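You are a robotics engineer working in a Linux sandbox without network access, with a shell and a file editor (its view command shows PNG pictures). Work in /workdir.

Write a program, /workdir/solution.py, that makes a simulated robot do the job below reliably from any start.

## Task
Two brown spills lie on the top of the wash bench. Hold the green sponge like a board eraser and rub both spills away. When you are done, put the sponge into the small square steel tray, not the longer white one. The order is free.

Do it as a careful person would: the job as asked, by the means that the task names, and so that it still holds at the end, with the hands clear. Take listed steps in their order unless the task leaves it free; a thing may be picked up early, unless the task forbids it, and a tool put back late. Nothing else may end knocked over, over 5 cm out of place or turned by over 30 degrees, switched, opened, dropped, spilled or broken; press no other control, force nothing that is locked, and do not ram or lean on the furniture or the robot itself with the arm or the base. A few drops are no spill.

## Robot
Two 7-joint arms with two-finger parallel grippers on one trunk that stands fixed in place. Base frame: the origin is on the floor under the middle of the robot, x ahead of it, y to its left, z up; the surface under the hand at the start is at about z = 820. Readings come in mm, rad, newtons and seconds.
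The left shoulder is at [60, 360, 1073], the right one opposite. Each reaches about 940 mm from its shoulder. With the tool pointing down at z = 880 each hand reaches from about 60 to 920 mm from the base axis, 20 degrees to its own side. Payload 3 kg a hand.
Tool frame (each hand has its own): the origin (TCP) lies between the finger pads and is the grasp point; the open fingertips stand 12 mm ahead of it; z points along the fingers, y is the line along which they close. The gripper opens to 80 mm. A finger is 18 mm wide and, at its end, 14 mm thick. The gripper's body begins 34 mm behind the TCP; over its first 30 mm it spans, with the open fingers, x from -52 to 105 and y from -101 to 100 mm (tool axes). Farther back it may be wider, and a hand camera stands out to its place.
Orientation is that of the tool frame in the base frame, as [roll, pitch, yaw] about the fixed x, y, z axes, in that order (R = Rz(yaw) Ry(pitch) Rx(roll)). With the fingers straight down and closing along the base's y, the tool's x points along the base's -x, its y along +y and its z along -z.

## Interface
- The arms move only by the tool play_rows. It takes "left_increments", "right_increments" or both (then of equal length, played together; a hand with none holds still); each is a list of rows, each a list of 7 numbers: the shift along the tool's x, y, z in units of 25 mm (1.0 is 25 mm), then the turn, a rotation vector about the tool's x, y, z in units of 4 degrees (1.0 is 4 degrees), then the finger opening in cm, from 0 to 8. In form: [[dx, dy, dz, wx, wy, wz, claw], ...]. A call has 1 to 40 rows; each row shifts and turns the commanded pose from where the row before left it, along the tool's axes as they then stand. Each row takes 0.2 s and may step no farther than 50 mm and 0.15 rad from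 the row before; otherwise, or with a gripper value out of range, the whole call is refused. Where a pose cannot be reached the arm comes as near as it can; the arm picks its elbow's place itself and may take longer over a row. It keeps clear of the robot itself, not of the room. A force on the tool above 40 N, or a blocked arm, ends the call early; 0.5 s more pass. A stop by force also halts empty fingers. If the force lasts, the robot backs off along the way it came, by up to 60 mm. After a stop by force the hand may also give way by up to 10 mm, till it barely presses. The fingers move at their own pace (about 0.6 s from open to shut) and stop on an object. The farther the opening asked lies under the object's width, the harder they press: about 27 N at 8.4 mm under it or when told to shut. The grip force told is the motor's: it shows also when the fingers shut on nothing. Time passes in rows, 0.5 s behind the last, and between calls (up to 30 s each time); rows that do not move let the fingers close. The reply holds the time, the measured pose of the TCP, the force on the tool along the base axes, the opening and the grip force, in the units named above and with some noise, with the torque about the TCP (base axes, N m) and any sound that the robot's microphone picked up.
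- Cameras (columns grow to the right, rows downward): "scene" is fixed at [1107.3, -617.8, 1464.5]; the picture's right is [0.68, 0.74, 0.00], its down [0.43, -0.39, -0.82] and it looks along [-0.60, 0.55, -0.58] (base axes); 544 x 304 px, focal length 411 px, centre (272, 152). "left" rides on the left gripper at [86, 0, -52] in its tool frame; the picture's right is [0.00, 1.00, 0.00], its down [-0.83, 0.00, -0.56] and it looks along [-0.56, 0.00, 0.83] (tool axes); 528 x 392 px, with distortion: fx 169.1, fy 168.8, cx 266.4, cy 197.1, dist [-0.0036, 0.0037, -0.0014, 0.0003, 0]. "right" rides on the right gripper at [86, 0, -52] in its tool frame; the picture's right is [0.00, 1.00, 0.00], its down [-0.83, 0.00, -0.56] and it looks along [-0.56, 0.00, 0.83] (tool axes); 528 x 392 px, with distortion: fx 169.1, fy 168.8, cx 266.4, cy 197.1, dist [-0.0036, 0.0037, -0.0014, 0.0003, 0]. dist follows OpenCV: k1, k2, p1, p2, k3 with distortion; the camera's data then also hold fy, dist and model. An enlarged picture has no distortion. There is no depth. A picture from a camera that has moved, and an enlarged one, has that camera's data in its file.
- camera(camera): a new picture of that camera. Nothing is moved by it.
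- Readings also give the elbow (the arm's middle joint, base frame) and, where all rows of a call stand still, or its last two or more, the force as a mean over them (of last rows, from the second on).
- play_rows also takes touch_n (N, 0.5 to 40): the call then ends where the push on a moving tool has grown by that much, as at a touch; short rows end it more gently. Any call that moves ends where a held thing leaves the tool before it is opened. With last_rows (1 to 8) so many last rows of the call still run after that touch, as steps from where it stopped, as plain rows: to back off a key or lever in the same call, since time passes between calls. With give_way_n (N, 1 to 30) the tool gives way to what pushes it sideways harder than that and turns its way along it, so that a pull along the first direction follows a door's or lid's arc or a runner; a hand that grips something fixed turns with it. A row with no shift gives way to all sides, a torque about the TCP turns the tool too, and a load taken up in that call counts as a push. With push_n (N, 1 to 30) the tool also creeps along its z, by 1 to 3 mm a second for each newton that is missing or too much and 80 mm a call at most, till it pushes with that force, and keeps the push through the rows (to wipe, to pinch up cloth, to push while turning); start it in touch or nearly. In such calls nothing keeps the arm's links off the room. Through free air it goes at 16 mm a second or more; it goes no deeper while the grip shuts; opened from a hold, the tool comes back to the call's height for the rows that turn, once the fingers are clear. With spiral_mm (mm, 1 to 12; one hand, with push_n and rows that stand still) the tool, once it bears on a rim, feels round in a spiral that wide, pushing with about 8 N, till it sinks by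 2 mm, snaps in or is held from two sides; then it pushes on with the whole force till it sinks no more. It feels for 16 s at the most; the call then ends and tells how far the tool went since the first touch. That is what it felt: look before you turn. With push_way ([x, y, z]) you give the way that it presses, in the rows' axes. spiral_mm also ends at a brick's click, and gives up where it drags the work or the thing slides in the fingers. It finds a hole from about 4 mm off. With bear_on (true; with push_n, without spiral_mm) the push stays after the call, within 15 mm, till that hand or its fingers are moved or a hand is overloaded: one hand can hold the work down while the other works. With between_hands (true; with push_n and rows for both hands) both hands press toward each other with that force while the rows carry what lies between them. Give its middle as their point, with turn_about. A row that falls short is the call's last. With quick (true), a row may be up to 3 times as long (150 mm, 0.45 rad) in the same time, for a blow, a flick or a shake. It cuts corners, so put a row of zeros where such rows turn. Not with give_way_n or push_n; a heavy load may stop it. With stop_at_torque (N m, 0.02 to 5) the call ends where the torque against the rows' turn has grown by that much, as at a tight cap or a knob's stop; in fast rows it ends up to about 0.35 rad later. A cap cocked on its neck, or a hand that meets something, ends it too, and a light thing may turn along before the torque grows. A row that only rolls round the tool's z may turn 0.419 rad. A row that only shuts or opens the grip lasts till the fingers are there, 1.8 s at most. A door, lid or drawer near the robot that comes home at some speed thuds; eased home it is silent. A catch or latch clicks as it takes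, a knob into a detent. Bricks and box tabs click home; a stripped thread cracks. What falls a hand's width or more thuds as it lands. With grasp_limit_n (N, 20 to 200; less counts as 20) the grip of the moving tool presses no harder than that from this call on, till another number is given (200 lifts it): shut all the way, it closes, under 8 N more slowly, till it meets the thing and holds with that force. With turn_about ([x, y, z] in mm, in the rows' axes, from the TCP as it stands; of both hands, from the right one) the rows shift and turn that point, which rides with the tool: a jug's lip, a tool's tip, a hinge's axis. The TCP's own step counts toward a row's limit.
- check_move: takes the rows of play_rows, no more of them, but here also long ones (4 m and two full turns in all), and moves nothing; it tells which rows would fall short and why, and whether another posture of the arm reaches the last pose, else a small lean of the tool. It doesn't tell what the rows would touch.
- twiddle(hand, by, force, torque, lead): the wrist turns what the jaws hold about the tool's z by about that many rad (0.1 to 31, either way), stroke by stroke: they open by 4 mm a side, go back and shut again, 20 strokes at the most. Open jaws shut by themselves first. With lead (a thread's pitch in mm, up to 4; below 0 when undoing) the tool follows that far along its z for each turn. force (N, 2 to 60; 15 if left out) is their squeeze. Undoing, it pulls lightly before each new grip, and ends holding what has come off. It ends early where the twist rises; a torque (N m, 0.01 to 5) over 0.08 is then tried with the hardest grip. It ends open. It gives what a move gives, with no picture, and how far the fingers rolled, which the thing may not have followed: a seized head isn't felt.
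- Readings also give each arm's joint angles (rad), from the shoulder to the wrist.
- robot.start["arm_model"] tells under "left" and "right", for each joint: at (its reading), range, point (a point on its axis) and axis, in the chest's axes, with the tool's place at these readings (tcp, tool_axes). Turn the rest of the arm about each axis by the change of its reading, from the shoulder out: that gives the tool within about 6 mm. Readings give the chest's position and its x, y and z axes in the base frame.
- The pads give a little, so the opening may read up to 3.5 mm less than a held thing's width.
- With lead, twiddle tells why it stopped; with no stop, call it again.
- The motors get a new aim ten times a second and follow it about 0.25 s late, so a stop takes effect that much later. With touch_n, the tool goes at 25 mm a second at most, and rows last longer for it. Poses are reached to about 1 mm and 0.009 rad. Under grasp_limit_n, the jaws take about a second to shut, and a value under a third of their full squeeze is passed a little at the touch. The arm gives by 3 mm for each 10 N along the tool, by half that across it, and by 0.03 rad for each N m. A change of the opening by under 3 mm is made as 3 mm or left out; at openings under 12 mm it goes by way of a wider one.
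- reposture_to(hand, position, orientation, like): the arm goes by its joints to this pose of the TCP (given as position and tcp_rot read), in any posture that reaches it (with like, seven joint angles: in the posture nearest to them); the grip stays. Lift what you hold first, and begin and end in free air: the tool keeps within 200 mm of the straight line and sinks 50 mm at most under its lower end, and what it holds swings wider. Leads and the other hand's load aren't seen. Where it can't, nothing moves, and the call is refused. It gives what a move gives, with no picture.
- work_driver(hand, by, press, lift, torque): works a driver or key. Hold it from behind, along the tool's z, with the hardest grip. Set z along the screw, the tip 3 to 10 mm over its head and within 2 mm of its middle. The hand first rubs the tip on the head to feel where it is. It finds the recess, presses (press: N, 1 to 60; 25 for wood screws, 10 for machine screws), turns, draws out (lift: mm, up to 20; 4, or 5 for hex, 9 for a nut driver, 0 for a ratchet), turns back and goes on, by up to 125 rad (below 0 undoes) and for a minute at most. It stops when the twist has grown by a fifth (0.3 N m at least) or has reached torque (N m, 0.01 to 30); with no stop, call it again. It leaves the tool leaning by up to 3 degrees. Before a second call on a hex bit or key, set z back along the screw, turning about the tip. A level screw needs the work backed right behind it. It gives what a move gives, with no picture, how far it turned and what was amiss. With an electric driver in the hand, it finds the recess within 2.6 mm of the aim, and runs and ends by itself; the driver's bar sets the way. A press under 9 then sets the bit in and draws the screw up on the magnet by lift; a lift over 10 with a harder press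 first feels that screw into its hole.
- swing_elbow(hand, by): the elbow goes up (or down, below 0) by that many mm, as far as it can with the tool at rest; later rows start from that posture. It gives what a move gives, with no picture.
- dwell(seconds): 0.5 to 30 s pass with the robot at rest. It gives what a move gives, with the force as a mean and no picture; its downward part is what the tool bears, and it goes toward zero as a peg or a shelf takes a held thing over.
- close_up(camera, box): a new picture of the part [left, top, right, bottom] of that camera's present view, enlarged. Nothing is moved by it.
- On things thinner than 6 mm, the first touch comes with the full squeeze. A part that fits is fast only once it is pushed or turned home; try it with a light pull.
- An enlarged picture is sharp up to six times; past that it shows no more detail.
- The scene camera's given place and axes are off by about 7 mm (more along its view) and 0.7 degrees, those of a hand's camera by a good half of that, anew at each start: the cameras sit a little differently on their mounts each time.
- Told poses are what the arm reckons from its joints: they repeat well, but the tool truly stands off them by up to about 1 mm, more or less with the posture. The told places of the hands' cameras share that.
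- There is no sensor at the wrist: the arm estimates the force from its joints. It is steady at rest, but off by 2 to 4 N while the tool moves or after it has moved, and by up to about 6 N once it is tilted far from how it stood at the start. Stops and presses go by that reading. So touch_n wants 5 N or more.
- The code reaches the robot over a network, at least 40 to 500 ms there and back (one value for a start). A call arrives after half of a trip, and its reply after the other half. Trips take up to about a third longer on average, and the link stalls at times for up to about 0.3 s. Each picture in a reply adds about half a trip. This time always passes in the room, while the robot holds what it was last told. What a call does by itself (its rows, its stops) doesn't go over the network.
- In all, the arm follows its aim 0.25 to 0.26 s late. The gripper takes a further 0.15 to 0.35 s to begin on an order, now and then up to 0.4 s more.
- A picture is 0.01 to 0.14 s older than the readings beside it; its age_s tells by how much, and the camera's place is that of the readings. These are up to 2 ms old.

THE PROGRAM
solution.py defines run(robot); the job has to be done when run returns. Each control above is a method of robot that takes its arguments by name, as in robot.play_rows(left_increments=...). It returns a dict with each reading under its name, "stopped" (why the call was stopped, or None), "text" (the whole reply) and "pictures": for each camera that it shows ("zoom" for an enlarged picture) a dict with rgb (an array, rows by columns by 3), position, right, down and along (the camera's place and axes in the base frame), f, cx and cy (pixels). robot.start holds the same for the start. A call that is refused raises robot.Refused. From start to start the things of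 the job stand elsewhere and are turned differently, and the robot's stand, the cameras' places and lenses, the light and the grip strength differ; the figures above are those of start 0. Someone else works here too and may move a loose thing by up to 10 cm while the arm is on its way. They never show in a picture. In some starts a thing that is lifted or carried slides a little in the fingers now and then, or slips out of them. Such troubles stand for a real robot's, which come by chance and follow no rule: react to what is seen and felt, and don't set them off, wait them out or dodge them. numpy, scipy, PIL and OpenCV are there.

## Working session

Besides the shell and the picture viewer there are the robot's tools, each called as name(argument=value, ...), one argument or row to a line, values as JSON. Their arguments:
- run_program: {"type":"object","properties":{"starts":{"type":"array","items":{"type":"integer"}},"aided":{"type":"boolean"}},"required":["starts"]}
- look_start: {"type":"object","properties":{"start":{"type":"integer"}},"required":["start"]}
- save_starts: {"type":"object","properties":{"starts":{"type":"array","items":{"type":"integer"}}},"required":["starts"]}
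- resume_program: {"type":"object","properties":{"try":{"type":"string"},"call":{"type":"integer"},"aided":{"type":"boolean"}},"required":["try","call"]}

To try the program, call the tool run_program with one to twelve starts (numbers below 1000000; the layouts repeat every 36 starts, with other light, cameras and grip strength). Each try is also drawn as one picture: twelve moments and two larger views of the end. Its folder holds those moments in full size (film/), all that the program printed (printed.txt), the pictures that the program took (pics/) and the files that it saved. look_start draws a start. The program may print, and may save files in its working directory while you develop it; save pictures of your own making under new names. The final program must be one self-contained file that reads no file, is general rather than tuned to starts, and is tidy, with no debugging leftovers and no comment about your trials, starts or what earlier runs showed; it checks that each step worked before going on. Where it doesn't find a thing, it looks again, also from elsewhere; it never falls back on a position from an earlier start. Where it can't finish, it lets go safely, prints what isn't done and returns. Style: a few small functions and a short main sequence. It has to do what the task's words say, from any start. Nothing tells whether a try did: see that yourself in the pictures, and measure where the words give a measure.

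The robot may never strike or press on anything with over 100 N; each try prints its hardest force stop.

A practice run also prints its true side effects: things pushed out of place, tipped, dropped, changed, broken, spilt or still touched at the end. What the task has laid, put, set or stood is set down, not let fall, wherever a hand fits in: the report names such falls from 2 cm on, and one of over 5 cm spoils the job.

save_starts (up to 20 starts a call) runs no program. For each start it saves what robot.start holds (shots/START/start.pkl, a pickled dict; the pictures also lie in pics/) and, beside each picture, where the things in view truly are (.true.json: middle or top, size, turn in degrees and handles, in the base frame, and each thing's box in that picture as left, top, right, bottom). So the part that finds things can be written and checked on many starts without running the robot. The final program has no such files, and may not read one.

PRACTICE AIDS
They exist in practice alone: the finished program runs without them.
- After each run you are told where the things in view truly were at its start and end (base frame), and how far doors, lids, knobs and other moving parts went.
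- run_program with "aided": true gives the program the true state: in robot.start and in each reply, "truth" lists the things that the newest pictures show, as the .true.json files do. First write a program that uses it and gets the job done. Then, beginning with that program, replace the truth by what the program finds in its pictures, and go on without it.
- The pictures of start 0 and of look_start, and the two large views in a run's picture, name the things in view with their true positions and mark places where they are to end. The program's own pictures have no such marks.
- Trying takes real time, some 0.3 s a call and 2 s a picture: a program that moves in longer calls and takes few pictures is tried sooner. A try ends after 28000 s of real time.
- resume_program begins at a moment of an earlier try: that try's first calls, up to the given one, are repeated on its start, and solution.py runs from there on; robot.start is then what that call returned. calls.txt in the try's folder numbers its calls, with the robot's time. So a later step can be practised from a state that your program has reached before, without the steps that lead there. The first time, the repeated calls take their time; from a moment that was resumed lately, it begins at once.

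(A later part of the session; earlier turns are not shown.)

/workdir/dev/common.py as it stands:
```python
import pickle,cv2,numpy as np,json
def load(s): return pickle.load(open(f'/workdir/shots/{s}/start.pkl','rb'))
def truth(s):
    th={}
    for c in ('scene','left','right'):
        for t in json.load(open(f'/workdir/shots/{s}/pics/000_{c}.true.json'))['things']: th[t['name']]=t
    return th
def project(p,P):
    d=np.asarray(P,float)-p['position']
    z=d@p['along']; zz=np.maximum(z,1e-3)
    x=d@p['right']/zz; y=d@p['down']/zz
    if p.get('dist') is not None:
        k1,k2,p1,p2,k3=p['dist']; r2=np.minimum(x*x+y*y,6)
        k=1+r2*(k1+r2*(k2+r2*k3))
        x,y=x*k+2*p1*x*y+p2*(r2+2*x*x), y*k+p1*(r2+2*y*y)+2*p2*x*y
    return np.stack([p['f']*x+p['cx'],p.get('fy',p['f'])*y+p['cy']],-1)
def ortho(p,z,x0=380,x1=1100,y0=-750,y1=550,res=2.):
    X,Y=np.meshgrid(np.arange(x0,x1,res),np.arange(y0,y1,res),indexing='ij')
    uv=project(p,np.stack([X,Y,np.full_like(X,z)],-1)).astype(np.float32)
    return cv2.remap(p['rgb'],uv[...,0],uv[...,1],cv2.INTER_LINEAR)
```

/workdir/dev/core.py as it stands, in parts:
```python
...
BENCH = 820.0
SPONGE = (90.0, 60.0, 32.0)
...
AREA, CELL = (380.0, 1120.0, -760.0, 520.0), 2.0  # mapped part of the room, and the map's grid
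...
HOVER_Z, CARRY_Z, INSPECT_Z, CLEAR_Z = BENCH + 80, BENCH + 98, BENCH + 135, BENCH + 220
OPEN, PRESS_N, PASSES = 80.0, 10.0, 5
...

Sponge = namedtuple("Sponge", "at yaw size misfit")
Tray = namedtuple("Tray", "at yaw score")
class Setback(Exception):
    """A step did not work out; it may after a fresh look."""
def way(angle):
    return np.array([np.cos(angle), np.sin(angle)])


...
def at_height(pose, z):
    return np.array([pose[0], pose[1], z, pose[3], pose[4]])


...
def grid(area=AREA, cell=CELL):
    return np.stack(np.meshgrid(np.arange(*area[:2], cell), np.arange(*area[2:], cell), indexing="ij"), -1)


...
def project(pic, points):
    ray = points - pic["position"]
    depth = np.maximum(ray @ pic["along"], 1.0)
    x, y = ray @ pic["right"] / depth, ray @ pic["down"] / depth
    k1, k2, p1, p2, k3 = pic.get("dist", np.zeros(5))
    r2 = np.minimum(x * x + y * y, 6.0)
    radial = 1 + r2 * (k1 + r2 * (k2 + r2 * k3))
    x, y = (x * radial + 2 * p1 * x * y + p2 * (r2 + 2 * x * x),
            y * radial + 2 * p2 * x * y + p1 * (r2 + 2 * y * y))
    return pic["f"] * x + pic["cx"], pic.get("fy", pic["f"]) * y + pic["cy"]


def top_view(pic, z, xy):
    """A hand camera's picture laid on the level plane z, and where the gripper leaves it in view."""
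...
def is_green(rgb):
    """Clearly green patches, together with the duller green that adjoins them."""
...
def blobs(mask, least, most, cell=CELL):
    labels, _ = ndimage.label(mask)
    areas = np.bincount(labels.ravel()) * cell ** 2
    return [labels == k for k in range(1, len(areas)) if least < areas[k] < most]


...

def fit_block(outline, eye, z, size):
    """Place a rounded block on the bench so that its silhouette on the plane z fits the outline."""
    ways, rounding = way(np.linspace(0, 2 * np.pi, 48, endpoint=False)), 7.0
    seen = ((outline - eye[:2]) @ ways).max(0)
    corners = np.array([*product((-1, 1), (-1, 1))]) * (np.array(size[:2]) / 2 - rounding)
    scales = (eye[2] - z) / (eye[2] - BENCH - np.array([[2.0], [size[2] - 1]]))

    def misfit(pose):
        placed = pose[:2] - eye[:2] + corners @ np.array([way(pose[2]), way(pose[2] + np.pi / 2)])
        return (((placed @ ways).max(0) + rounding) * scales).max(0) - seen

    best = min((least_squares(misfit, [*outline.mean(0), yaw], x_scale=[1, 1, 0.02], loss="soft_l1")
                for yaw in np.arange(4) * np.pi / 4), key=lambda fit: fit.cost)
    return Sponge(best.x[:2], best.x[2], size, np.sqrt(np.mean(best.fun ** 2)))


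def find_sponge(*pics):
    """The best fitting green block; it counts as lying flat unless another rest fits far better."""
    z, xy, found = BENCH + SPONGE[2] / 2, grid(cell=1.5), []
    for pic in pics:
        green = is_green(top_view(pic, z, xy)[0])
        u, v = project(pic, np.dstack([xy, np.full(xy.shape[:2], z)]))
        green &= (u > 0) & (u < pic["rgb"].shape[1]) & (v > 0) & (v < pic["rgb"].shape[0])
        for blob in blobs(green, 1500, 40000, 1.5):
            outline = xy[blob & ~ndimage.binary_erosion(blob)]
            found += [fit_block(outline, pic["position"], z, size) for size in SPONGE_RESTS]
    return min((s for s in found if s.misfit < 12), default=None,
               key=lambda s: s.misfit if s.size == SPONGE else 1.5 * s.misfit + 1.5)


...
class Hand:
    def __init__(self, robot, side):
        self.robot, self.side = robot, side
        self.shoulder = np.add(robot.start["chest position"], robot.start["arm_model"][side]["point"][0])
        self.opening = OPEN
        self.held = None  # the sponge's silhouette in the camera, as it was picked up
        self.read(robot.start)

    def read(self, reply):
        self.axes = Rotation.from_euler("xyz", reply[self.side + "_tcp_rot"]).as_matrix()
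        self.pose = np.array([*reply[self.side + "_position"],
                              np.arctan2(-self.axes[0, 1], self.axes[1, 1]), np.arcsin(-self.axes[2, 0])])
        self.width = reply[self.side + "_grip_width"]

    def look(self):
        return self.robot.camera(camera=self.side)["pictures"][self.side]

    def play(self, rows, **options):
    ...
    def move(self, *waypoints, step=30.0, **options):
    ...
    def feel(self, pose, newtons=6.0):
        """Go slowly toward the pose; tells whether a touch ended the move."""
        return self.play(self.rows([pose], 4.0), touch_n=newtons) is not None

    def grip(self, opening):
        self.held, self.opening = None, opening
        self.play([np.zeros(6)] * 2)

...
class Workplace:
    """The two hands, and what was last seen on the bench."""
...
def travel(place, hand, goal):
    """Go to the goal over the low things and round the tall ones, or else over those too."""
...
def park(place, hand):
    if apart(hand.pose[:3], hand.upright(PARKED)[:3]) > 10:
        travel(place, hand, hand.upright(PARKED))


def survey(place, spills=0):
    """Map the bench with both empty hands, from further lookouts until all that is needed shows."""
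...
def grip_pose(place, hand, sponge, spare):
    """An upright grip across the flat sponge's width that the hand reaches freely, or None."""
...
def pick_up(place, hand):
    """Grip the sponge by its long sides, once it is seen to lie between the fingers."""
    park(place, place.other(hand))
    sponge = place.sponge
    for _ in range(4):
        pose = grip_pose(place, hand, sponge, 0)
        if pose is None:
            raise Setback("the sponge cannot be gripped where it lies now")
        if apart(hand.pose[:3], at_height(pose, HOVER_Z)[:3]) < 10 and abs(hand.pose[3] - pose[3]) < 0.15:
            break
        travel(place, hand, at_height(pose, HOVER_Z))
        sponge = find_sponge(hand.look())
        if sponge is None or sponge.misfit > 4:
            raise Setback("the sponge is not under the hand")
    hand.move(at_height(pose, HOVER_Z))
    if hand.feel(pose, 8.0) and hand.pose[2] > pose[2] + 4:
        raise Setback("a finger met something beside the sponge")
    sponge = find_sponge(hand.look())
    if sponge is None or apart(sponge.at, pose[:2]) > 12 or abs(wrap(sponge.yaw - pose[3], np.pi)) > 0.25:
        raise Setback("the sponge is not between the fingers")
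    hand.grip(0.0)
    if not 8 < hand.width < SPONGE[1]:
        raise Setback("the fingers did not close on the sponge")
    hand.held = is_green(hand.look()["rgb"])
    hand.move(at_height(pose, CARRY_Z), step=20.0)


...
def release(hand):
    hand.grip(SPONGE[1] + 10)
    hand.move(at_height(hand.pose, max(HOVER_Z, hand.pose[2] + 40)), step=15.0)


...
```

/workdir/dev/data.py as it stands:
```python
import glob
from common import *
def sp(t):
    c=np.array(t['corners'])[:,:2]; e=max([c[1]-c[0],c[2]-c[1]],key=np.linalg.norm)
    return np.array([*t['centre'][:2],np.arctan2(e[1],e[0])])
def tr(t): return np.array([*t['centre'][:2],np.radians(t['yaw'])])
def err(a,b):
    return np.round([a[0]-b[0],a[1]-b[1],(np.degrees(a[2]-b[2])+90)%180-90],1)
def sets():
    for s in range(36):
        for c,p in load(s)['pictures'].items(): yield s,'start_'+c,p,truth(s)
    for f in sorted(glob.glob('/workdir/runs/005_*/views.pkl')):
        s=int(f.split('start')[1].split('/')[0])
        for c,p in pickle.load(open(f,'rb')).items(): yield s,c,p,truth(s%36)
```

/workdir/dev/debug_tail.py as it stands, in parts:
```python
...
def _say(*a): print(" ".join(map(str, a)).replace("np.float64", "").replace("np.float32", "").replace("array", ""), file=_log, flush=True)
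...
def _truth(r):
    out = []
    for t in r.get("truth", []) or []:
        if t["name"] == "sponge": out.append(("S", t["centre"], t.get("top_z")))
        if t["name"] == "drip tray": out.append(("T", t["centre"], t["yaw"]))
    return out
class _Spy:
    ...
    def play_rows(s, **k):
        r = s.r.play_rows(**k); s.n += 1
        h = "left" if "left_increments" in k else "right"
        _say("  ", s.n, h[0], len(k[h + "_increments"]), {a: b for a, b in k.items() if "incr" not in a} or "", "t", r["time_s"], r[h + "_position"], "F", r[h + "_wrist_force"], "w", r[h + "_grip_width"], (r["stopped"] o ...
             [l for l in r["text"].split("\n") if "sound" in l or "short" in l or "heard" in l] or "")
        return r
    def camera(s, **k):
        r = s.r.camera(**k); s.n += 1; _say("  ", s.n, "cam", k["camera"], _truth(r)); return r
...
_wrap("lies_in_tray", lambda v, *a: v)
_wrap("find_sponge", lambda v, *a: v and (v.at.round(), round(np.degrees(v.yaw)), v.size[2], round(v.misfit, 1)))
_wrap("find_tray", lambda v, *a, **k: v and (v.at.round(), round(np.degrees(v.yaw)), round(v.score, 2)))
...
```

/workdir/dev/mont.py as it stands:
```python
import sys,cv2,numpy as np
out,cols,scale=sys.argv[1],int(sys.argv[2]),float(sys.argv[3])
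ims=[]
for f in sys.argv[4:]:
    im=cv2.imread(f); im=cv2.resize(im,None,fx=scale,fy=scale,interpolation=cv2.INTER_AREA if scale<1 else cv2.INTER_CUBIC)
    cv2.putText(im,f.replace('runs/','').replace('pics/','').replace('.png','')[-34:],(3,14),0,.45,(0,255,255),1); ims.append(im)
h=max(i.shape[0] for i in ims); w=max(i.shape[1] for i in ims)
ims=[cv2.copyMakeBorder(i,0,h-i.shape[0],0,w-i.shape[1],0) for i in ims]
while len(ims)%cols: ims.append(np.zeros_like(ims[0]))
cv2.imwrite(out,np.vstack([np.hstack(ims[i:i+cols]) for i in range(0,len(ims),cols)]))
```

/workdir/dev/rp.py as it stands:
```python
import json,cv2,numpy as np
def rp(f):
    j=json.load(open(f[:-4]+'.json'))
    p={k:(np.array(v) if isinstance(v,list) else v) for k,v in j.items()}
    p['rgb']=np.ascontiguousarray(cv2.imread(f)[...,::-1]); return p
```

```bash
cd /workdir; cut -c1-190 runs/008_start49/log.txt | awk '/set_down/{f=1} f' | grep -v "find_tray\|^survey" | sed -n 1,80p
```

```text
set_down
   54 l 10  t 180.8 [643.8, -92.4, 919.1] F [-0.8, -0.3, 0.0] w 17.2  
   55 l 22 {'touch_n': 6.0} t 186.0 [644.3, -93.1, 844.7] F [-1.2, -1.0, 1.7] w 17.2 stopped in row 22 (left hand): the force on the tool changed by as much as was asked; the  
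   56 l 2  t 187.9 [644.0, -91.8, 843.8] F [-2.1, -1.2, -0.1] w 70.2  
   57 l 4  t 189.5 [643.5, -91.8, 900.1] F [-0.9, -1.4, -0.6] w 70.2  
   58 l 16  t 193.6 [592.3, 264.2, 1181.2] F [-0.7, -0.7, -1.1] w 80.0  
   59 l 1  t 194.6 [589.7, 264.6, 1179.9] F [-0.6, -1.3, 0.0] w 80.0  
   60 r 8  t 197.1 [590.0, -265.2, 1179.5] F [0.5, -0.1, 0.9] w 80.0  
   61 cam left [('S', [645.0, -92.0, 836.0], 852.0), ('T', [597.0, -573.0, 845.0], 53.0)]
   62 cam right [('S', [645.0, -92.0, 836.0], 852.0), ('T', [597.0, -573.0, 845.0], 53.0)]
       find_sponge -> (([643., -90.]), 1, 32.0, (0.6))
pick_up
   63 l 8  t 204.2 [448.8, 399.3, 1179.8] F [-0.1, -0.9, 0.5] w 80.0  
   64 r 12  t 207.4 [642.8, -88.4, 900.2] F [0.4, 0.3, 0.3] w 80.0  
   65 cam right [('S', [645.0, -92.0, 836.0], 852.0), ('T', [597.0, -573.0, 845.0], 53.0)]
       find_sponge -> (([646., -96.]), 1, 32.0, (1.0))
   66 r 1  t 209.1 [645.5, -95.7, 900.6] F [0.7, 0.3, -0.3] w 80.0  
   67 r 15 {'touch_n': 8.0} t 212.9 [645.7, -96.1, 843.5] F [-0.2, -1.0, 0.3] w 80.0  
   68 cam right [('S', [645.0, -92.0, 836.0], 852.0), ('T', [597.0, -573.0, 845.0], 53.0)]
       find_sponge -> (([642., -95.]), 181, 32.0, (0.8))
   69 r 2  t 216.6 [646.1, -95.6, 846.1] F [0.1, -1.0, 6.2] w 17.6  
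   70 cam right [('S', [645.0, -95.0, 838.0], 855.0), ('T', [597.0, -573.0, 845.0], 53.0)]
   71 r 4  t 218.7 [645.2, -96.3, 916.1] F [1.0, 0.7, 0.1] w 17.2  
   72 cam right [('S', [645.0, -94.0, 895.0], 918.0), ('T', [597.0, -573.0, 845.0], 53.0)]
       sits_well -> (np.False_, (0.56))
set_down
   73 r 6  t 221.3 [645.6, 0.8, 918.0] F [-0.4, -1.0, 1.5] w 6.0  
   !! set_down the sponge slipped out of the fingers
   74 r 14  t 224.9 [588.0, -263.4, 1179.9] F [0.8, -1.2, 0.5] w 79.6  
   75 r 1  t 225.9 [590.3, -265.0, 1180.3] F [0.8, -1.5, 0.4] w 79.6  
   76 l 8  t 228.5 [590.8, 265.2, 1180.3] F [-1.8, -0.6, 0.7] w 80.0  
   77 cam left [('S', [667.0, -8.0, 836.0], 852.0), ('T', [597.0, -573.0, 845.0], 53.0)]
   78 cam right [('S', [667.0, -8.0, 836.0], 852.0), ('T', [597.0, -573.0, 845.0], 53.0)]
       find_sponge -> (([671., -16.]), 175, 32.0, (0.6))
pick_up
   79 l 8  t 235.2 [450.5, 400.5, 1178.9] F [-1.1, -1.0, 0.2] w 80.0  
   80 r 14  t 238.9 [670.1, -15.8, 899.1] F [0.2, 0.1, 0.0] w 79.6  
   81 cam right [('S', [667.0, -8.0, 836.0], 852.0), ('T', [597.0, -573.0, 845.0], 53.0)]
       find_sponge -> (([668., -12.]), -5, 32.0, (0.9))
   82 r 1  t 240.6 [667.8, -12.7, 900.4] F [0.2, 0.1, 0.7] w 79.6  
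   83 r 15 {'touch_n': 8.0} t 244.4 [668.0, -12.2, 843.3] F [-0.3, -0.1, 1.0] w 79.6  
   84 cam right [('S', [667.0, -8.0, 836.0], 852.0), ('T', [597.0, -573.0, 845.0], 53.0)]
       find_sponge -> (([664., -12.]), -5, 32.0, (1.3))
   85 r 2  t 248.8 [668.5, -11.8, 845.3] F [-0.6, 0.4, 5.8] w 17.8  
   86 cam right [('S', [667.0, -11.0, 837.0], 855.0), ('T', [597.0, -573.0, 845.0], 53.0)]
   87 r 4  t 250.9 [667.8, -13.1, 916.3] F [1.4, -1.4, 0.2] w 17.4  
   88 cam right [('S', [667.0, -12.0, 903.0], 924.0), ('T', [597.0, -573.0, 845.0], 53.0)]
       sits_well -> (np.True_, (0.78))
lay_in_tray
   89 r 26  t 257.6 [602.1, -575.4, 918.4] F [0.9, -1.0, 0.1] w 4.0  ['heard: thud']
   !! lay_in_tray the sponge slipped out of the fingers
   90 r 14  t 261.2 [588.7, -265.0, 1180.3] F [0.4, -0.4, 0.5] w 80.0  
   91 l 8  t 263.7 [590.0, 264.4, 1179.9] F [-1.0, -0.3, -0.6] w 80.0  
   92 cam left [('S', [615.0, -555.0, 836.0], 852.0), ('T', [848.0, -979.0, 25.0], -25.0)]
   93 cam right [('S', [615.0, -555.0, 836.0], 852.0), ('T', [848.0, -979.0, 25.0], -25.0)]
       find_sponge -> (([ 617., -560.]), 133, 32.0, (1.6))
   94 l 6  t 272.6 [688.8, 199.7, 1119.0] F [-0.7, -1.3, 0.0] w 80.0  
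   95 r 6  t 274.8 [690.1, -199.9, 1120.6] F [-0.3, -0.4, 0.4] w 80.0  
   96 cam left [('S', [615.0, -555.0, 836.0], 852.0), ('T', [848.0, -979.0, 25.0], -25.0)]
   97 cam right [('S', [615.0, -555.0, 836.0], 852.0), ('T', [848.0, -979.0, 25.0], -25.0)]
       find_sponge -> (([ 616., -560.]), -48, 32.0, (3.3))
   98 l 10  t 284.7 [479.9, 331.2, 1200.2] F [-0.2, 0.2, 0.1] w 80.0  
   99 r 10  t 287.5 [479.4, -330.0, 1199.5] F [0.7, -1.4, 1.0] w 80.0  
   100 cam left [('S', [615.0, -555.0, 836.0], 852.0), ('T', [848.0, -979.0, 25.0], -25.0)]
   101 cam right [('S', [615.0, -555.0, 836.0], 852.0), ('T', [848.0, -979.0, 25.0], -25.0)]
       find_sponge -> (([ 617., -560.]), 133, 32.0, (1.1))
   102 r 8  t 296.9 [639.7, -400.3, 1178.6] F [-0.4, -1.1, 0.0] w 80.0  
   103 l 8  t 299.5 [640.5, 399.9, 1180.4] F [-1.0, -1.2, 0.8] w 80.0  
   104 cam left [('S', [615.0, -555.0, 836.0], 852.0), ('T', [848.0, -979.0, 25.0], -25.0)]
   105 cam right [('S', [615.0, -555.0, 836.0], 852.0), ('T', [848.0, -979.0, 25.0], -25.0)]
       find_sponge -> (([ 617., -559.]), 133, 32.0, (1.7))
pick_up
   106 l 8  t 308.8 [450.6, 400.3, 1179.7] F [-1.0, -0.6, 0.4] w 80.0  
   107 r 12  t 312.0 [617.6, -559.6, 900.4] F [0.6, -0.5, 0.0] w 80.0  
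   108 cam right [('S', [615.0, -555.0, 836.0], 852.0), ('T', [848.0, -979.0, 25.0], -25.0)]
       find_sponge -> (([ 613., -558.]), 134, 32.0, (1.0))
   109 r 1  t 313.7 [612.3, -558.7, 900.2] F [0.9, -0.7, -0.1] w 80.0  
   110 r 15 {'touch_n': 8.0} t 317.5 [612.8, -559.0, 843.5] F [0.8, -1.6, 0.3] w 80.0  
   111 cam right [('S', [615.0, -555.0, 836.0], 852.0), ('T', [848.0, -979.0, 25.0], -25.0)]
       find_sponge -> (([ 610., -557.]), 134, 32.0, (0.8))
```

```bash
cd /workdir; for s in 51 52 53; do echo == $s; cut -c1-170 runs/008_start$s/log.txt | grep -B4 -m1 "not under"; done; f(){ ls runs/008_start$1/pics/*.png | grep -v 000_ | sed -n $2p; }; python3 dev/mont.py dev/m.png 3 1 $(f 51 5) $(f 52 5) $(f 52 7) $(f 53 5) $(f 53 6) $(f 53 10)
```

```text
== 51
   9 r 8  t 15.8 [449.6, -399.8, 1180.0] F [-1.2, 0.0, 0.2] w 80.1  
   10 l 18  t 19.9 [542.3, -163.3, 900.0] F [0.8, 0.9, -0.7] w 80.1  
   11 cam left [('S', [540.0, -164.0, 836.0], 852.0), ('T', [646.0, -434.0, 845.0], 5.0)]
       find_sponge -> (([ 535., -172.]), 85, 32.0, (8.4))
   !! pick_up the sponge is not under the hand
== 52
   20 r 8  t 43.9 [450.3, -400.4, 1180.0] F [-0.3, -0.4, -0.6] w 79.9  
   21 l 16  t 47.8 [673.5, -54.5, 899.1] F [1.1, 0.5, 0.0] w 79.9  
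   22 cam left [('S', [672.0, -55.0, 836.0], 852.0), ('T', [613.0, -442.0, 845.0], 15.0)]
       find_sponge -> (([674., -64.]), 87, 32.0, (6.3))
   !! pick_up the sponge is not under the hand
== 53
   10 l 18  t 24.2 [563.4, -212.4, 898.4] F [-0.5, -1.8, -0.8] w 79.9  
   11 l 1  t 25.3 [566.1, -213.6, 901.0] F [0.1, -0.4, 0.1] w 79.9  
   12 cam left [('S', [564.0, -205.0, 836.0], 852.0), ('T', [787.0, -408.0, 845.0], -2.0)]
       find_sponge -> (([ 563., -212.]), 86, 32.0, (4.1))
   !! pick_up the sponge is not under the hand
```

View /workdir/dev/m.png

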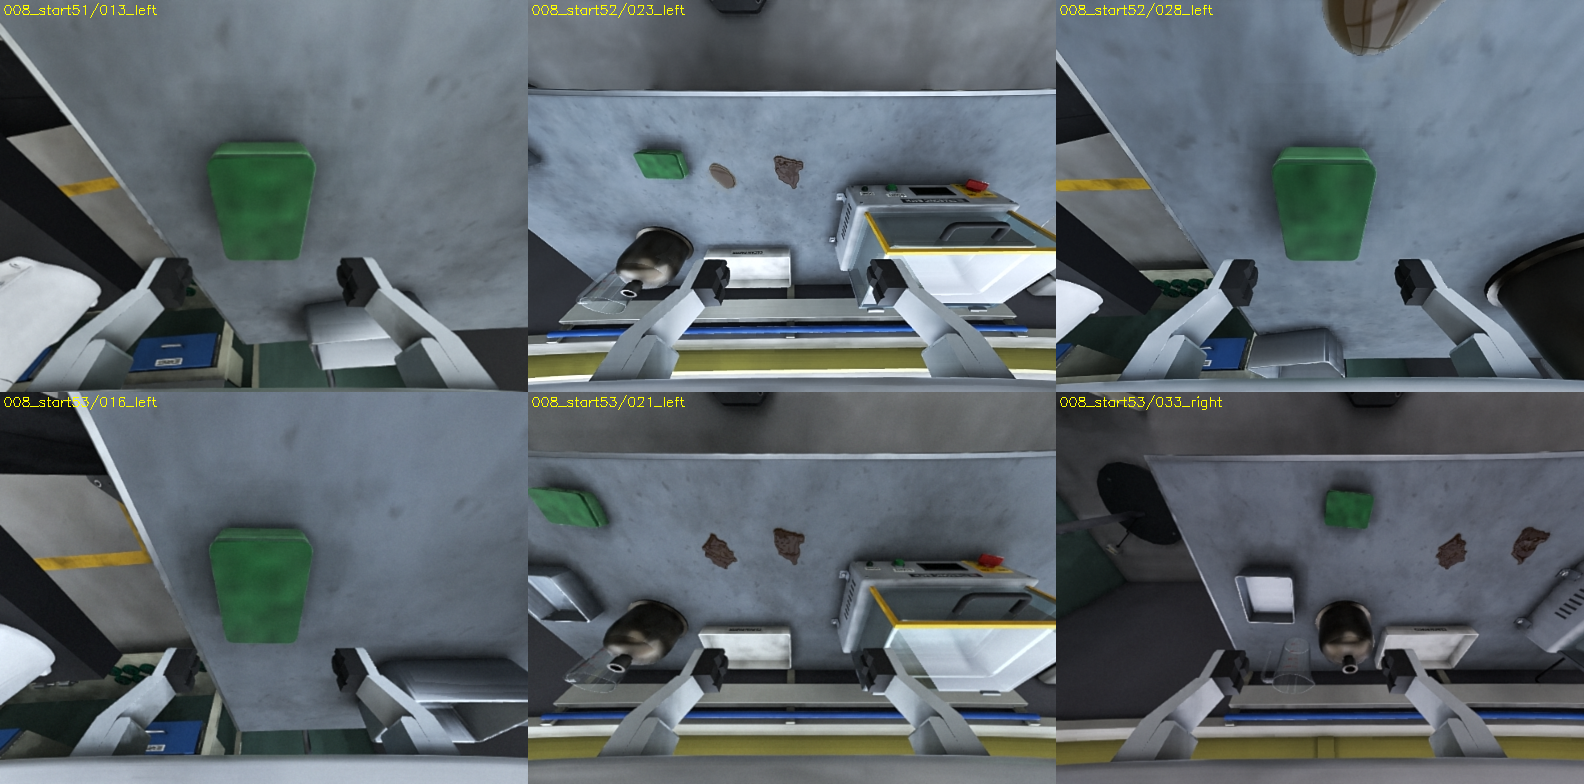

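```bash
cd /workdir; cat > dev/t6.py <<'E'
import sys; sys.path.insert(0,'dev')
from rp import *; from core import *
ims=[]
for f in ('runs/008_start51/pics/013_left.png','runs/008_start52/pics/028_left.png','runs/008_start53/pics/016_left.png'):
    pic=rp(f)
    z, xy = BENCH + 16, grid(cell=1.5)
    rgb=top_view(pic, z, xy)[0]
    green = is_green(rgb)
    for blob in blobs(green, 1500, 400000, 1.5):
        outline = xy[blob & ~ndimage.binary_erosion(blob)]
        s=fit_block(outline,pic['position'],z,SPONGE)
        print(blob.sum()*2.25, outline.min(0), outline.max(0), s)
        if s.misfit<12:
            o=rgb.copy(); o[green]=o[green]*0.5+[120,0,0]
            i,j=((s.at-AREA[::2])/1.5).astype(int)
            ims.append(o[i-70:i+70,j-70:j+70,::-1].repeat(3,0).repeat(3,1))
cv2.imwrite('dev/m.png',np.hstack(ims).astype(np.uint8))
E
python3 dev/t6.py
```

```text
10352.25 [ 486.5 -242.5] [ 584.  -107.5] Sponge(at=array([ 535.25064644, -171.71608425]), yaw=np.float64(1.487707811425827), size=(90.0, 60.0, 32.0), misfit=np.float64(8.373017417553264))
1964.25 [ 450.5 -209.5] [ 519.5 -164.5] Sponge(at=array([ 519.15784822, -141.59307047]), yaw=np.float64(0.9162980570509653), size=(90.0, 60.0, 32.0), misfit=np.float64(49.27686919020125))
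9823.5 [ 633.5 -131.5] [714.5  -4. ] Sponge(at=array([673.52254153, -64.48916434]), yaw=np.float64(1.5244130395375575), size=(90.0, 60.0, 32.0), misfit=np.float64(6.301238057743922))
8948.25 [ 521.  -278.5] [ 603.5 -155.5] Sponge(at=array([ 562.88675177, -211.58606831]), yaw=np.float64(1.4951320283609535), size=(90.0, 60.0, 32.0), misfit=np.float64(4.0747939150368095))
```

View /workdir/dev/m.png

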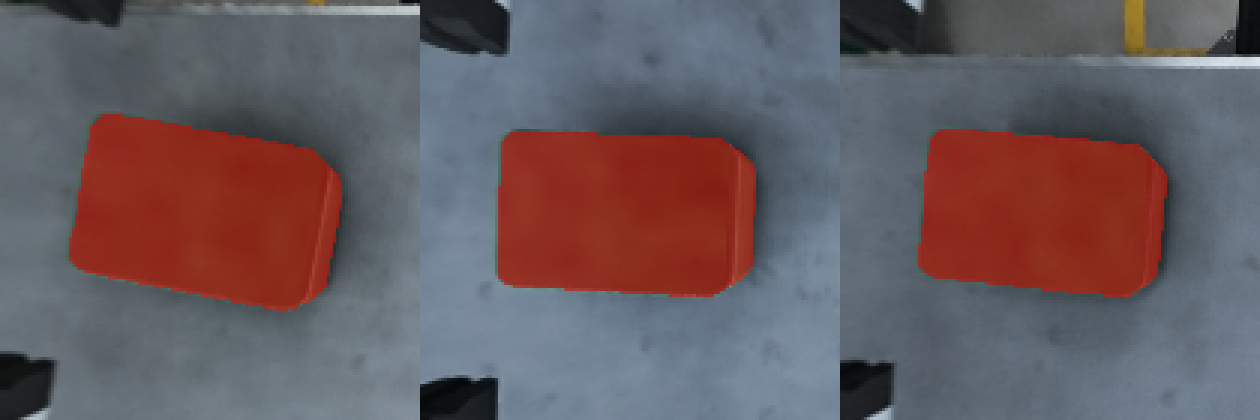

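```bash
cd /workdir; for f in runs/008_start51/pics/013_left.json runs/008_start52/pics/028_left.json runs/008_start53/pics/016_left.json runs/007_start3/pics/014_left.json; do cat $f; echo; done; python3 - <<'E'
import sys; sys.path.insert(0,'dev')
from data import *
print(truth(15)['sponge'])
for s in range(36):
    t=truth(s); c=np.array(t['sponge']['corners']); st=load(s)
    from scipy.spatial.transform import Rotation as R
    o=[]
    for h in ('left','right'):
        p=st['pictures'][h]; A=R.from_euler('xyz',st[h+'_tcp_rot']).as_matrix()
        o.append((round(p['f']),(A.T@(p['position']-st[h+'_position'])).round().tolist(),(A.T@p['along']).round(2).tolist()))
    print(s,np.linalg.norm(c[1]-c[0]).round(),np.linalg.norm(c[2]-c[1]).round(),t['sponge'].get('top_z'),t['drip tray'].get('size'),o)
E
```

```text
{"position": [557.3, -78.3, 952.1], "right": [0.9833, -0.182, 0.0025], "down": [-0.1521, -0.8137, 0.5611], "along": [-0.1001, -0.5521, -0.8278], "f": 169.1, "cx": 266.4, "cy": 197.1, "fy": 168.8, "dist": [-0.0036, 0.0037, -0.0014, 0.0003, 0], "model": "radial", "age_s": 0.024}
{"position": [676.7, 32.8, 951.0], "right": [0.9994, -0.0341, -0.0003], "down": [-0.0279, -0.8227, 0.5677], "along": [-0.0196, -0.5674, -0.8232], "f": 169.1, "cx": 266.4, "cy": 197.1, "fy": 168.8, "dist": [-0.0036, 0.0037, -0.0014, 0.0003, 0], "model": "radial", "age_s": 0.021}
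{"position": [574.4, -127.3, 953.6], "right": [0.997, -0.0783, -0.002], "down": [-0.0636, -0.8241, 0.5629], "along": [-0.0458, -0.561, -0.8266], "f": 169.1, "cx": 266.4, "cy": 197.1, "fy": 168.8, "dist": [-0.0036, 0.0037, -0.0014, 0.0003, 0], "model": "radial", "age_s": 0.03}
{"position": [581.9, 118.9, 951.9], "right": [0.9824, -0.1868, -0.0015], "down": [-0.1537, -0.8127, 0.5621], "along": [-0.1061, -0.552, -0.827], "f": 169.1, "cx": 266.4, "cy": 197.1, "fy": 168.8, "dist": [-0.0036, 0.0037, -0.0014, 0.0003, 0], "model": "radial", "age_s": 0.091}
{'name': 'sponge', 'centre': [540.0, -164.0, 836.0], 'corners': [[519.0, -115.0, 837.0], [502.0, -203.0, 823.0], [561.0, -213.0, 837.0], [578.0, -125.0, 849.0]], 'top_z': 852.0, 'box': [312, 112, 381, 162]}
0 90.0 60.0 852.0 [160.0, 140.0, 50.0] [(169, [86.0, 0.0, -52.0], [-0.56, -0.0, 0.83]), (169, [86.0, -0.0, -51.0], [-0.56, -0.0, 0.83])]
1 65.0 89.0 852.0 [160.0, 140.0, 50.0] [(169, [86.0, -0.0, -52.0], [-0.56, 0.0, 0.83]), (169, [86.0, -1.0, -51.0], [-0.56, 0.0, 0.83])]
2 59.0 91.0 852.0 [160.0, 140.0, 50.0] [(169, [87.0, -0.0, -52.0], [-0.56, -0.0, 0.83]), (169, [88.0, -0.0, -51.0], [-0.56, -0.0, 0.83])]
3 90.0 60.0 852.0 [160.0, 140.0, 50.0] [(169, [87.0, -0.0, -52.0], [-0.56, -0.0, 0.83]), (169, [87.0, 0.0, -51.0], [-0.56, -0.0, 0.83])]
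4 60.0 91.0 852.0 [160.0, 140.0, 50.0] [(169, [86.0, 1.0, -52.0], [-0.56, 0.0, 0.83]), (169, [86.0, 0.0, -51.0], [-0.56, 0.0, 0.83])]
5 59.0 93.0 852.0 [160.0, 140.0, 50.0] [(169, [87.0, 0.0, -52.0], [-0.56, -0.0, 0.83]), (169, [87.0, 1.0, -51.0], [-0.56, -0.0, 0.83])]
6 61.0 91.0 852.0 [160.0, 140.0, 50.0] [(169, [86.0, 0.0, -52.0], [-0.56, -0.0, 0.83]), (169, [85.0, -0.0, -51.0], [-0.56, -0.0, 0.83])]
7 65.0 90.0 852.0 [160.0, 140.0, 50.0] [(169, [86.0, 0.0, -52.0], [-0.56, -0.0, 0.83]), (169, [85.0, -0.0, -51.0], [-0.56, -0.0, 0.83])]
8 90.0 60.0 852.0 [160.0, 140.0, 50.0] [(169, [86.0, -0.0, -52.0], [-0.56, 0.0, 0.83]), (169, [86.0, -1.0, -51.0], [-0.56, 0.0, 0.83])]
9 91.0 65.0 852.0 [160.0, 140.0, 50.0] [(169, [87.0, -0.0, -52.0], [-0.56, -0.0, 0.83]), (169, [87.0, 0.0, -51.0], [-0.56, -0.0, 0.83])]
10 90.0 65.0 852.0 [160.0, 140.0, 50.0] [(169, [86.0, -0.0, -52.0], [-0.56, -0.0, 0.83]), (169, [87.0, -1.0, -52.0], [-0.56, -0.0, 0.83])]
11 91.0 62.0 852.0 [160.0, 140.0, 50.0] [(169, [87.0, 0.0, -52.0], [-0.56, 0.0, 0.83]), (169, [86.0, 1.0, -52.0], [-0.56, -0.0, 0.83])]
12 89.0 61.0 852.0 [160.0, 140.0, 50.0] [(169, [87.0, -1.0, -52.0], [-0.56, 0.0, 0.83]), (169, [87.0, -0.0, -51.0], [-0.56, 0.0, 0.83])]
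13 62.0 90.0 852.0 [160.0, 140.0, 50.0] [(169, [86.0, -0.0, -52.0], [-0.56, 0.0, 0.83]), (169, [87.0, -0.0, -51.0], [-0.56, 0.0, 0.83])]
14 59.0 91.0 852.0 [160.0, 140.0, 50.0] [(169, [85.0, 1.0, -51.0], [-0.56, 0.0, 0.83]), (169, [85.0, 0.0, -52.0], [-0.56, -0.0, 0.83])]
15 91.0 61.0 852.0 [160.0, 140.0, 50.0] [(169, [85.0, -0.0, -52.0], [-0.56, -0.0, 0.83]), (169, [86.0, -1.0, -51.0], [-0.56, -0.0, 0.83])]
16 90.0 62.0 852.0 [160.0, 140.0, 50.0] [(169, [86.0, 1.0, -52.0], [-0.56, 0.0, 0.83]), (169, [86.0, 1.0, -52.0], [-0.56, 0.0, 0.83])]
17 89.0 60.0 852.0 [160.0, 140.0, 50.0] [(169, [86.0, 0.0, -52.0], [-0.56, 0.0, 0.83]), (169, [86.0, 0.0, -51.0], [-0.56, -0.0, 0.83])]
18 90.0 59.0 852.0 [160.0, 140.0, 50.0] [(169, [87.0, -0.0, -52.0], [-0.56, 0.0, 0.83]), (169, [87.0, 0.0, -51.0], [-0.56, 0.0, 0.83])]
19 90.0 60.0 852.0 [160.0, 140.0, 50.0] [(169, [86.0, 1.0, -52.0], [-0.56, -0.0, 0.83]), (169, [86.0, 1.0, -51.0], [-0.56, -0.0, 0.83])]
20 91.0 62.0 852.0 [160.0, 140.0, 50.0] [(169, [86.0, 0.0, -52.0], [-0.56, -0.0, 0.83]), (169, [86.0, 1.0, -52.0], [-0.56, -0.0, 0.83])]
21 90.0 60.0 852.0 [160.0, 140.0, 50.0] [(169, [88.0, 0.0, -51.0], [-0.56, 0.0, 0.83]), (169, [85.0, 0.0, -51.0], [-0.56, -0.0, 0.83])]
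22 90.0 62.0 852.0 [160.0, 140.0, 50.0] [(169, [85.0, 0.0, -51.0], [-0.56, -0.0, 0.83]), (169, [86.0, -1.0, -51.0], [-0.56, -0.0, 0.83])]
23 62.0 91.0 852.0 [160.0, 140.0, 50.0] [(169, [86.0, -0.0, -52.0], [-0.56, 0.0, 0.83]), (169, [86.0, -1.0, -51.0], [-0.56, 0.0, 0.83])]
24 91.0 62.0 852.0 [160.0, 140.0, 50.0] [(169, [86.0, 0.0, -52.0], [-0.56, 0.0, 0.83]), (169, [85.0, -0.0, -51.0], [-0.56, 0.0, 0.83])]
25 65.0 90.0 852.0 [160.0, 140.0, 50.0] [(169, [86.0, 0.0, -52.0], [-0.56, 0.0, 0.83]), (169, [86.0, -0.0, -51.0], [-0.56, 0.0, 0.83])]
26 90.0 62.0 852.0 [160.0, 140.0, 50.0] [(169, [87.0, -0.0, -52.0], [-0.56, 0.0, 0.83]), (169, [87.0, 0.0, -52.0], [-0.56, 0.0, 0.83])]
27 62.0 91.0 852.0 [160.0, 140.0, 50.0] [(169, [86.0, -0.0, -52.0], [-0.56, -0.0, 0.83]), (169, [86.0, -1.0, -51.0], [-0.56, 0.0, 0.83])]
28 65.0 90.0 852.0 [160.0, 140.0, 50.0] [(169, [86.0, 1.0, -52.0], [-0.56, -0.0, 0.83]), (169, [85.0, 0.0, -52.0], [-0.56, -0.0, 0.83])]
29 90.0 65.0 852.0 [160.0, 140.0, 50.0] [(169, [87.0, -0.0, -52.0], [-0.56, 0.0, 0.83]), (169, [87.0, 1.0, -52.0], [-0.56, 0.0, 0.83])]
30 62.0 90.0 852.0 [160.0, 140.0, 50.0] [(169, [86.0, -0.0, -52.0], [-0.56, -0.0, 0.83]), (169, [86.0, -1.0, -51.0], [-0.56, -0.0, 0.83])]
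31 90.0 65.0 852.0 [160.0, 140.0, 50.0] [(169, [86.0, -0.0, -52.0], [-0.56, 0.0, 0.83]), (169, [87.0, -1.0, -51.0], [-0.56, 0.0, 0.83])]
32 90.0 60.0 852.0 [160.0, 140.0, 50.0] [(169, [87.0, 0.0, -52.0], [-0.56, 0.0, 0.83]), (169, [86.0, 1.0, -51.0], [-0.56, 0.0, 0.83])]
33 59.0 90.0 852.0 [160.0, 140.0, 50.0] [(169, [86.0, 1.0, -52.0], [-0.56, 0.0, 0.83]), (169, [86.0, 0.0, -51.0], [-0.56, 0.0, 0.83])]
34 91.0 62.0 852.0 [160.0, 140.0, 50.0] [(169, [86.0, 0.0, -52.0], [-0.56, -0.0, 0.83]), (169, [86.0, 0.0, -52.0], [-0.56, -0.0, 0.83])]
35 90.0 62.0 852.0 [160.0, 140.0, 50.0] [(169, [86.0, -1.0, -52.0], [-0.56, -0.0, 0.83]), (169, [87.0, -1.0, -51.0], [-0.56, -0.0, 0.83])]
```

```bash
cd /workdir; python3 - <<'E'
s=open('dev/core.py').read()
def rep(a,b):
    global s
    assert s.count(a)==1,(s.count(a),a)
    s=s.replace(a,b)
old=s[s.index("def fit_block("):s.index("def find_sponge(")]
rep(old,'''def fit_block(outline, pic, z, size):
    """Place a rounded block on the bench so that its silhouette on the plane z fits the outline.

    How far the camera truly stands off its told place, along its view, is fitted with it.
    """
    ways, rounding = way(np.linspace(0.05, 2 * np.pi + 0.05, 48, endpoint=False)), 7.0
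    seen = ((outline - pic["position"][:2]) @ ways).max(0)
    corners = np.array([*product((-1, 1), (-1, 1))]) * (np.array(size[:2]) / 2 - rounding)

    def misfit(guess):
        eye = pic["position"] + guess[3] * pic["along"]
        scales = (pic["position"][2] - z) / (eye[2] - BENCH - np.array([[2.0], [size[2] - 1]]))
        placed = guess[:2] - eye[:2] + corners @ np.array([way(guess[2]), way(guess[2] + np.pi / 2)])
        return np.append((((placed @ ways).max(0) + rounding) * scales).max(0) - seen, 0.4 * guess[3])

    best = min((least_squares(misfit, [*outline.mean(0), yaw, 0], x_scale=[1, 1, 0.02, 1])
                for yaw in np.arange(4) * np.pi / 4), key=lambda fit: fit.cost)
    return Sponge(best.x[:2], best.x[2], size, np.sqrt(np.mean(best.fun ** 2)), best.x[3])


''')
rep('"at yaw size misfit"','"at yaw size misfit camera_shift"')
rep('fit_block(outline, pic["position"], z, size)','fit_block(outline, pic, z, size)')
rep('''        return self.robot.camera(camera=self.side)["pictures"][self.side]
''','''        pic = self.robot.camera(camera=self.side)["pictures"][self.side]
        return {**pic, "position": pic["position"] + self.camera_shift * pic["along"]}
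''')
rep('''        self.opening = OPEN
        self.held''','''        self.opening, self.camera_shift = OPEN, 0.0
        self.held''')
rep('''            raise Setback("the sponge is not under the hand")
''','''            raise Setback("the sponge is not under the hand")
        hand.camera_shift += sponge.camera_shift
''')
open('dev/core.py','w').write(s)
t=open('dev/debug_tail.py').read()
t=t.replace("round(v.misfit, 1)))","round(v.misfit, 1), round(v.camera_shift, 1)))")
t=t.replace('''"w", r[h + "_grip_width"],''','''"w", r[h + "_grip_width"], r[h + "_gripper_force"], [(np.array(x[1]) - r[h + "_position"]).round() for x in _truth(r) if x[0] == "S" and r[h + "_grip_width"] < 62] or "",''')
open('dev/debug_tail.py','w').write(t)
E
cat > dev/t6.py <<'E'
import sys,glob,re; sys.path.insert(0,'dev')
from rp import *; from core import *
for d in sorted(glob.glob('runs/00[78]_*')):
    pics=sorted(f for f in glob.glob(d+'/pics/*.png') if '000_' not in f)
    L=open(d+'/log.txt').read().split('\n')
    cams=[(i,l) for i,l in enumerate(L) if ' cam ' in l]
    done={}
    for f,(i,l) in zip(pics,cams):
        p=rp(f); k=(f.split('_')[-1],int(p['position'][2]//40))
        if 'find_sponge' in L[i+1] or 'find_sponge' in L[i+2]:
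            if k in done: continue
            done[k]=1
            m=re.search(r"'S', \[([-\d.]+), ([-\d.]+), ([-\d.]+)",l)
            if not m: continue
            t=np.array(m.groups(),float); s=find_sponge(p)
            if s: print(f[5:],int(p['position'][2]),(s.at-t[:2]).round(),t[2],s.size[2],round(s.misfit,1),round(s.camera_shift,1))
E
python3 dev/t6.py
cat > dev/exp1.py <<'E'

def run(robot):
    robot = _Spy(robot)
    place = Workplace(robot); hand = place.hands[0]
    survey(place); park(place, place.hands[1])
    for claw, hold in ((28, 23), (36, 23), (43, 23)):
        _say("=== claw", claw, hold)
        sponge = place.sponge
        pose = grip_pose(place, hand, sponge, 0); hand.opening = OPEN
        travel(place, hand, at_height(pose, HOVER_Z))
        sponge = find_sponge(hand.look()); hand.camera_shift += sponge.camera_shift
        pose = at_height(grip_pose(place, hand, sponge, 0), BENCH + hold)
        hand.move(at_height(pose, HOVER_Z)); hand.move(pose, step=15)
        hand.grip(claw)
        hand.move(at_height(pose, CARRY_Z), step=20)
        a = np.array([600, 0, CARRY_Z, 0, 0.0]); b = np.array([600, 150, CARRY_Z, 0.8, 0.0])
        hand.move(a); hand.move(b); hand.move(a); hand.look()
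        a = np.array([560, -60, BENCH + hold, 0, 0.0])
        hand.move(at_height(a, CARRY_Z)); hand.feel(at_height(a, BENCH + 14))
        for n in (10, 10, 15):
            hand.move(*(at_height(a + [dx, dy, 0, 0, 0], hand.pose[2]) for dx, dy in ((90, 0), (90, 25), (0, 25), (0, 0), (90, 0), (0, 0))), step=13.0, push_n=n)
        hand.move(at_height(hand.pose, CARRY_Z)); hand.look()
        hand.feel(at_height(hand.pose, BENCH + 14)); release(hand)
        hand.grip(OPEN); place.sponge = find_sponge(hand.look())
E
cat dev/core.py dev/debug_tail.py dev/exp1.py > solution.py
```

```text
007_start3/pics/003_left.png 1232 [5. 3.] 836.0 32.0 0.8 9.1
007_start3/pics/004_right.png 1231 [ 1. -2.] 836.0 32.0 1.0 5.3
007_start3/pics/014_left.png 951 [-4.  1.] 836.0 32.0 0.6 2.4
007_start3/pics/018_left.png 896 [-3.  3.] 836.0 32.0 0.7 -0.3
007_start3/pics/105_right.png 951 [-4.  1.] 836.0 32.0 0.5 -0.3
007_start3/pics/108_right.png 894 [-5.  1.] 836.0 32.0 0.7 -3.3
007_start3/pics/122_right.png 1091 [7. 2.] 840.0 32.0 1.4 16.2
008_start48/pics/003_left.png 1231 [4. 4.] 836.0 32.0 0.7 2.6
008_start48/pics/004_right.png 1231 [ 1. -7.] 836.0 32.0 1.0 10.4
008_start48/pics/013_left.png 950 [1. 2.] 836.0 32.0 0.6 1.4
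008_start48/pics/017_left.png 895 [-1.  1.] 836.0 32.0 0.7 -0.9
008_start48/pics/212_right.png 951 [-2. -3.] 836.0 32.0 0.7 3.8
008_start48/pics/215_right.png 894 [-2. -3.] 836.0 32.0 0.4 1.0
008_start48/pics/228_right.png 1091 [ 4. -4.] 840.0 32.0 1.1 11.6
008_start49/pics/003_left.png 1231 [3. 8.] 836.0 32.0 0.8 8.0
008_start49/pics/004_right.png 1231 [  8. -10.] 836.0 32.0 0.9 10.0
008_start49/pics/014_left.png 952 [-2.  1.] 836.0 32.0 0.4 -1.0
008_start49/pics/018_left.png 895 [-2.  3.] 836.0 32.0 0.5 -4.2
008_start49/pics/091_right.png 952 [-0. -3.] 836.0 32.0 0.4 2.3
008_start49/pics/094_right.png 895 [-2. -3.] 836.0 32.0 0.4 -0.7
008_start49/pics/127_right.png 1171 [11. 12.] 836.0 32.0 1.6 18.2
008_start49/pics/132_right.png 1250 [ 2. -2.] 836.0 32.0 0.8 6.0
008_start50/pics/003_left.png 1232 [ 8. 17.] 836.0 32.0 1.1 15.2
008_start50/pics/004_right.png 1231 [ 7. -8.] 836.0 32.0 1.2 17.3
008_start50/pics/013_left.png 952 [2. 4.] 836.0 32.0 0.6 4.2
008_start50/pics/017_left.png 895 [1. 5.] 836.0 32.0 0.6 1.2
008_start50/pics/075_right.png 951 [-1. -6.] 836.0 32.0 0.5 3.2
008_start50/pics/078_right.png 894 [-1. -6.] 836.0 32.0 1.0 1.2
008_start50/pics/092_right.png 1091 [ 4. -6.] 840.0 32.0 0.8 11.3
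008_start51/pics/003_left.png 1231 [4. 6.] 836.0 32.0 1.8 21.9
008_start51/pics/004_right.png 1231 [ 8. -2.] 836.0 32.0 1.1 14.0
008_start51/pics/013_left.png 952 [-2.  1.] 836.0 32.0 1.1 15.8
008_start51/pics/121_right.png 951 [-0.  1.] 836.0 32.0 0.6 2.1
008_start51/pics/124_right.png 894 [-0. -1.] 836.0 32.0 0.8 -0.8
008_start51/pics/137_right.png 1091 [6. 1.] 840.0 32.0 0.7 10.9
008_start52/pics/003_left.png 1231 [1. 1.] 836.0 32.0 1.0 13.5
008_start52/pics/004_right.png 1231 [-0. -3.] 836.0 32.0 0.6 6.8
008_start52/pics/028_left.png 951 [ 2. -2.] 836.0 32.0 0.9 12.6
008_start52/pics/136_right.png 950 [-1. -1.] 836.0 32.0 0.5 3.2
008_start52/pics/139_right.png 894 [-1. -3.] 836.0 32.0 0.5 0.4
008_start52/pics/153_right.png 1091 [6. 2.] 840.0 32.0 0.8 12.7
008_start53/pics/003_left.png 1231 [8. 5.] 836.0 32.0 1.6 13.0
008_start53/pics/004_right.png 1231 [  9. -10.] 836.0 32.0 1.2 16.6
008_start53/pics/016_left.png 953 [-0. -3.] 836.0 32.0 0.7 8.7
008_start53/pics/051_left.png 895 [-0. -1.] 836.0 32.0 0.9 5.0
008_start53/pics/110_right.png 951 [ 2. -6.] 836.0 32.0 0.6 6.4
008_start53/pics/113_right.png 894 [ -4. -11.] 836.0 32.0 7.2 -4.2
008_start53/pics/128_right.png 1092 [ 7. -7.] 840.0 32.0 0.8 13.4
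```

run_program(
  starts=[48,3],
  aided=true,
)

```text
start 48: the program crashed; ended at 52 s after 20 calls; force stops 1, the hardest at 46 N; side effects: wash sponge is still touched; picture: runs/009_start48/film.png
truly, at the start (base frame, mm): sponge middle [667.0, -65.0, 836.0]; drip tray middle [853.0, -432.0, 845.0], turned 53.0 degrees; ultrasonic bath start button middle [733.0, 520.0, 850.0], slid to -0.0 (shut 0.0, open 5.0); ultrasonic bath lid middle [839.0, 600.0, 1003.0], turned to -0.0 degrees (shut 0.0, open 100.0)
truly, at the end (base frame, mm): sponge middle [573.0, -63.0, 836.0]; drip tray middle [853.0, -432.0, 845.0], turned 53.0 degrees
truly, parts that move: ultrasonic bath start button slides from 0 (shut) to 5 (open) mm: -0 at the start, -0 to -0 on the way, -0 at the end; ultrasonic bath lid turns from 0 (shut) to 100 (open) degrees: -0 at the start, -0 to -0 on the way, -0 at the end
Traceback (most recent call last):
  File "solution.py", line 752, in run
    hand.move(*(at_height(a + [dx, dy, 0, 0, 0], hand.pose[2]) for dx, dy in ((90, 0), (90, 25), (0, 25), (0, 0), (90, 0), (0, 0))), step=13.0, push_n=n)
    ~~~~~~~~~^^^^^^^^^^^^^^^^^^^^^^^^^^^^^^^^^^^^^^^^^^^^^^^^^^^^^^^^^^^^^^^^^^^^^^^^^^^^^^^^^^^^^^^^^^^^^^^^^^^^^^^^^^^^^^^^^^^^^^^^^^^^^^^^^^^^^^^^^^^^
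  File "solution.py", line 305, in move
    raise Setback(stopped)
<run_path>.Setback: stopped in row 21 (left hand): the force on the tool passed its limit at 46 N (the readings are from after the stop); the commanded pose is now the measured one

start 3: the program crashed; ended at 54 s after 20 calls; force stops 1, the hardest at 40 N; side effects: wash sponge is still touched; picture: runs/009_start3/film.png
truly, at the start (base frame, mm): sponge middle [568.0, 33.0, 836.0]; drip tray middle [536.0, -430.0, 845.0], turned 111.0 degrees; smeared pump casing middle [800.0, -287.0, 904.0], turned 0.0 degrees; ultrasonic bath start button middle [683.0, 470.0, 850.0], slid to -0.0 (shut 0.0, open 5.0)
truly, at the end (base frame, mm): sponge middle [566.0, -60.0, 836.0]; drip tray middle [536.0, -430.0, 845.0], turned 111.0 degrees; smeared pump casing middle [800.0, -287.0, 904.0], turned 0.0 degrees; draining tray middle [920.0, 3.0, 840.0], turned -90.0 degrees
truly, parts that move: ultrasonic bath start button slides from 0 (shut) to 5 (open) mm: -0 at the start, -0 to -0 on the way, -0 at the end; ultrasonic bath lid turns from 0 (shut) to 100 (open) degrees: -0 at the start, -0 to -0 on the way, -0 at the end
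Traceback (most recent call last):
  File "solution.py", line 752, in run
    hand.move(*(at_height(a + [dx, dy, 0, 0, 0], hand.pose[2]) for dx, dy in ((90, 0), (90, 25), (0, 25), (0, 0), (90, 0), (0, 0))), step=13.0, push_n=n)
    ~~~~~~~~~^^^^^^^^^^^^^^^^^^^^^^^^^^^^^^^^^^^^^^^^^^^^^^^^^^^^^^^^^^^^^^^^^^^^^^^^^^^^^^^^^^^^^^^^^^^^^^^^^^^^^^^^^^^^^^^^^^^^^^^^^^^^^^^^^^^^^^^^^^^^
  File "solution.py", line 305, in move
    raise Setback(stopped)
<run_path>.Setback: stopped in row 3 (left hand): the force on the tool passed its limit at 40 N (the readings are from after the stop); the commanded pose is now the measured one
```

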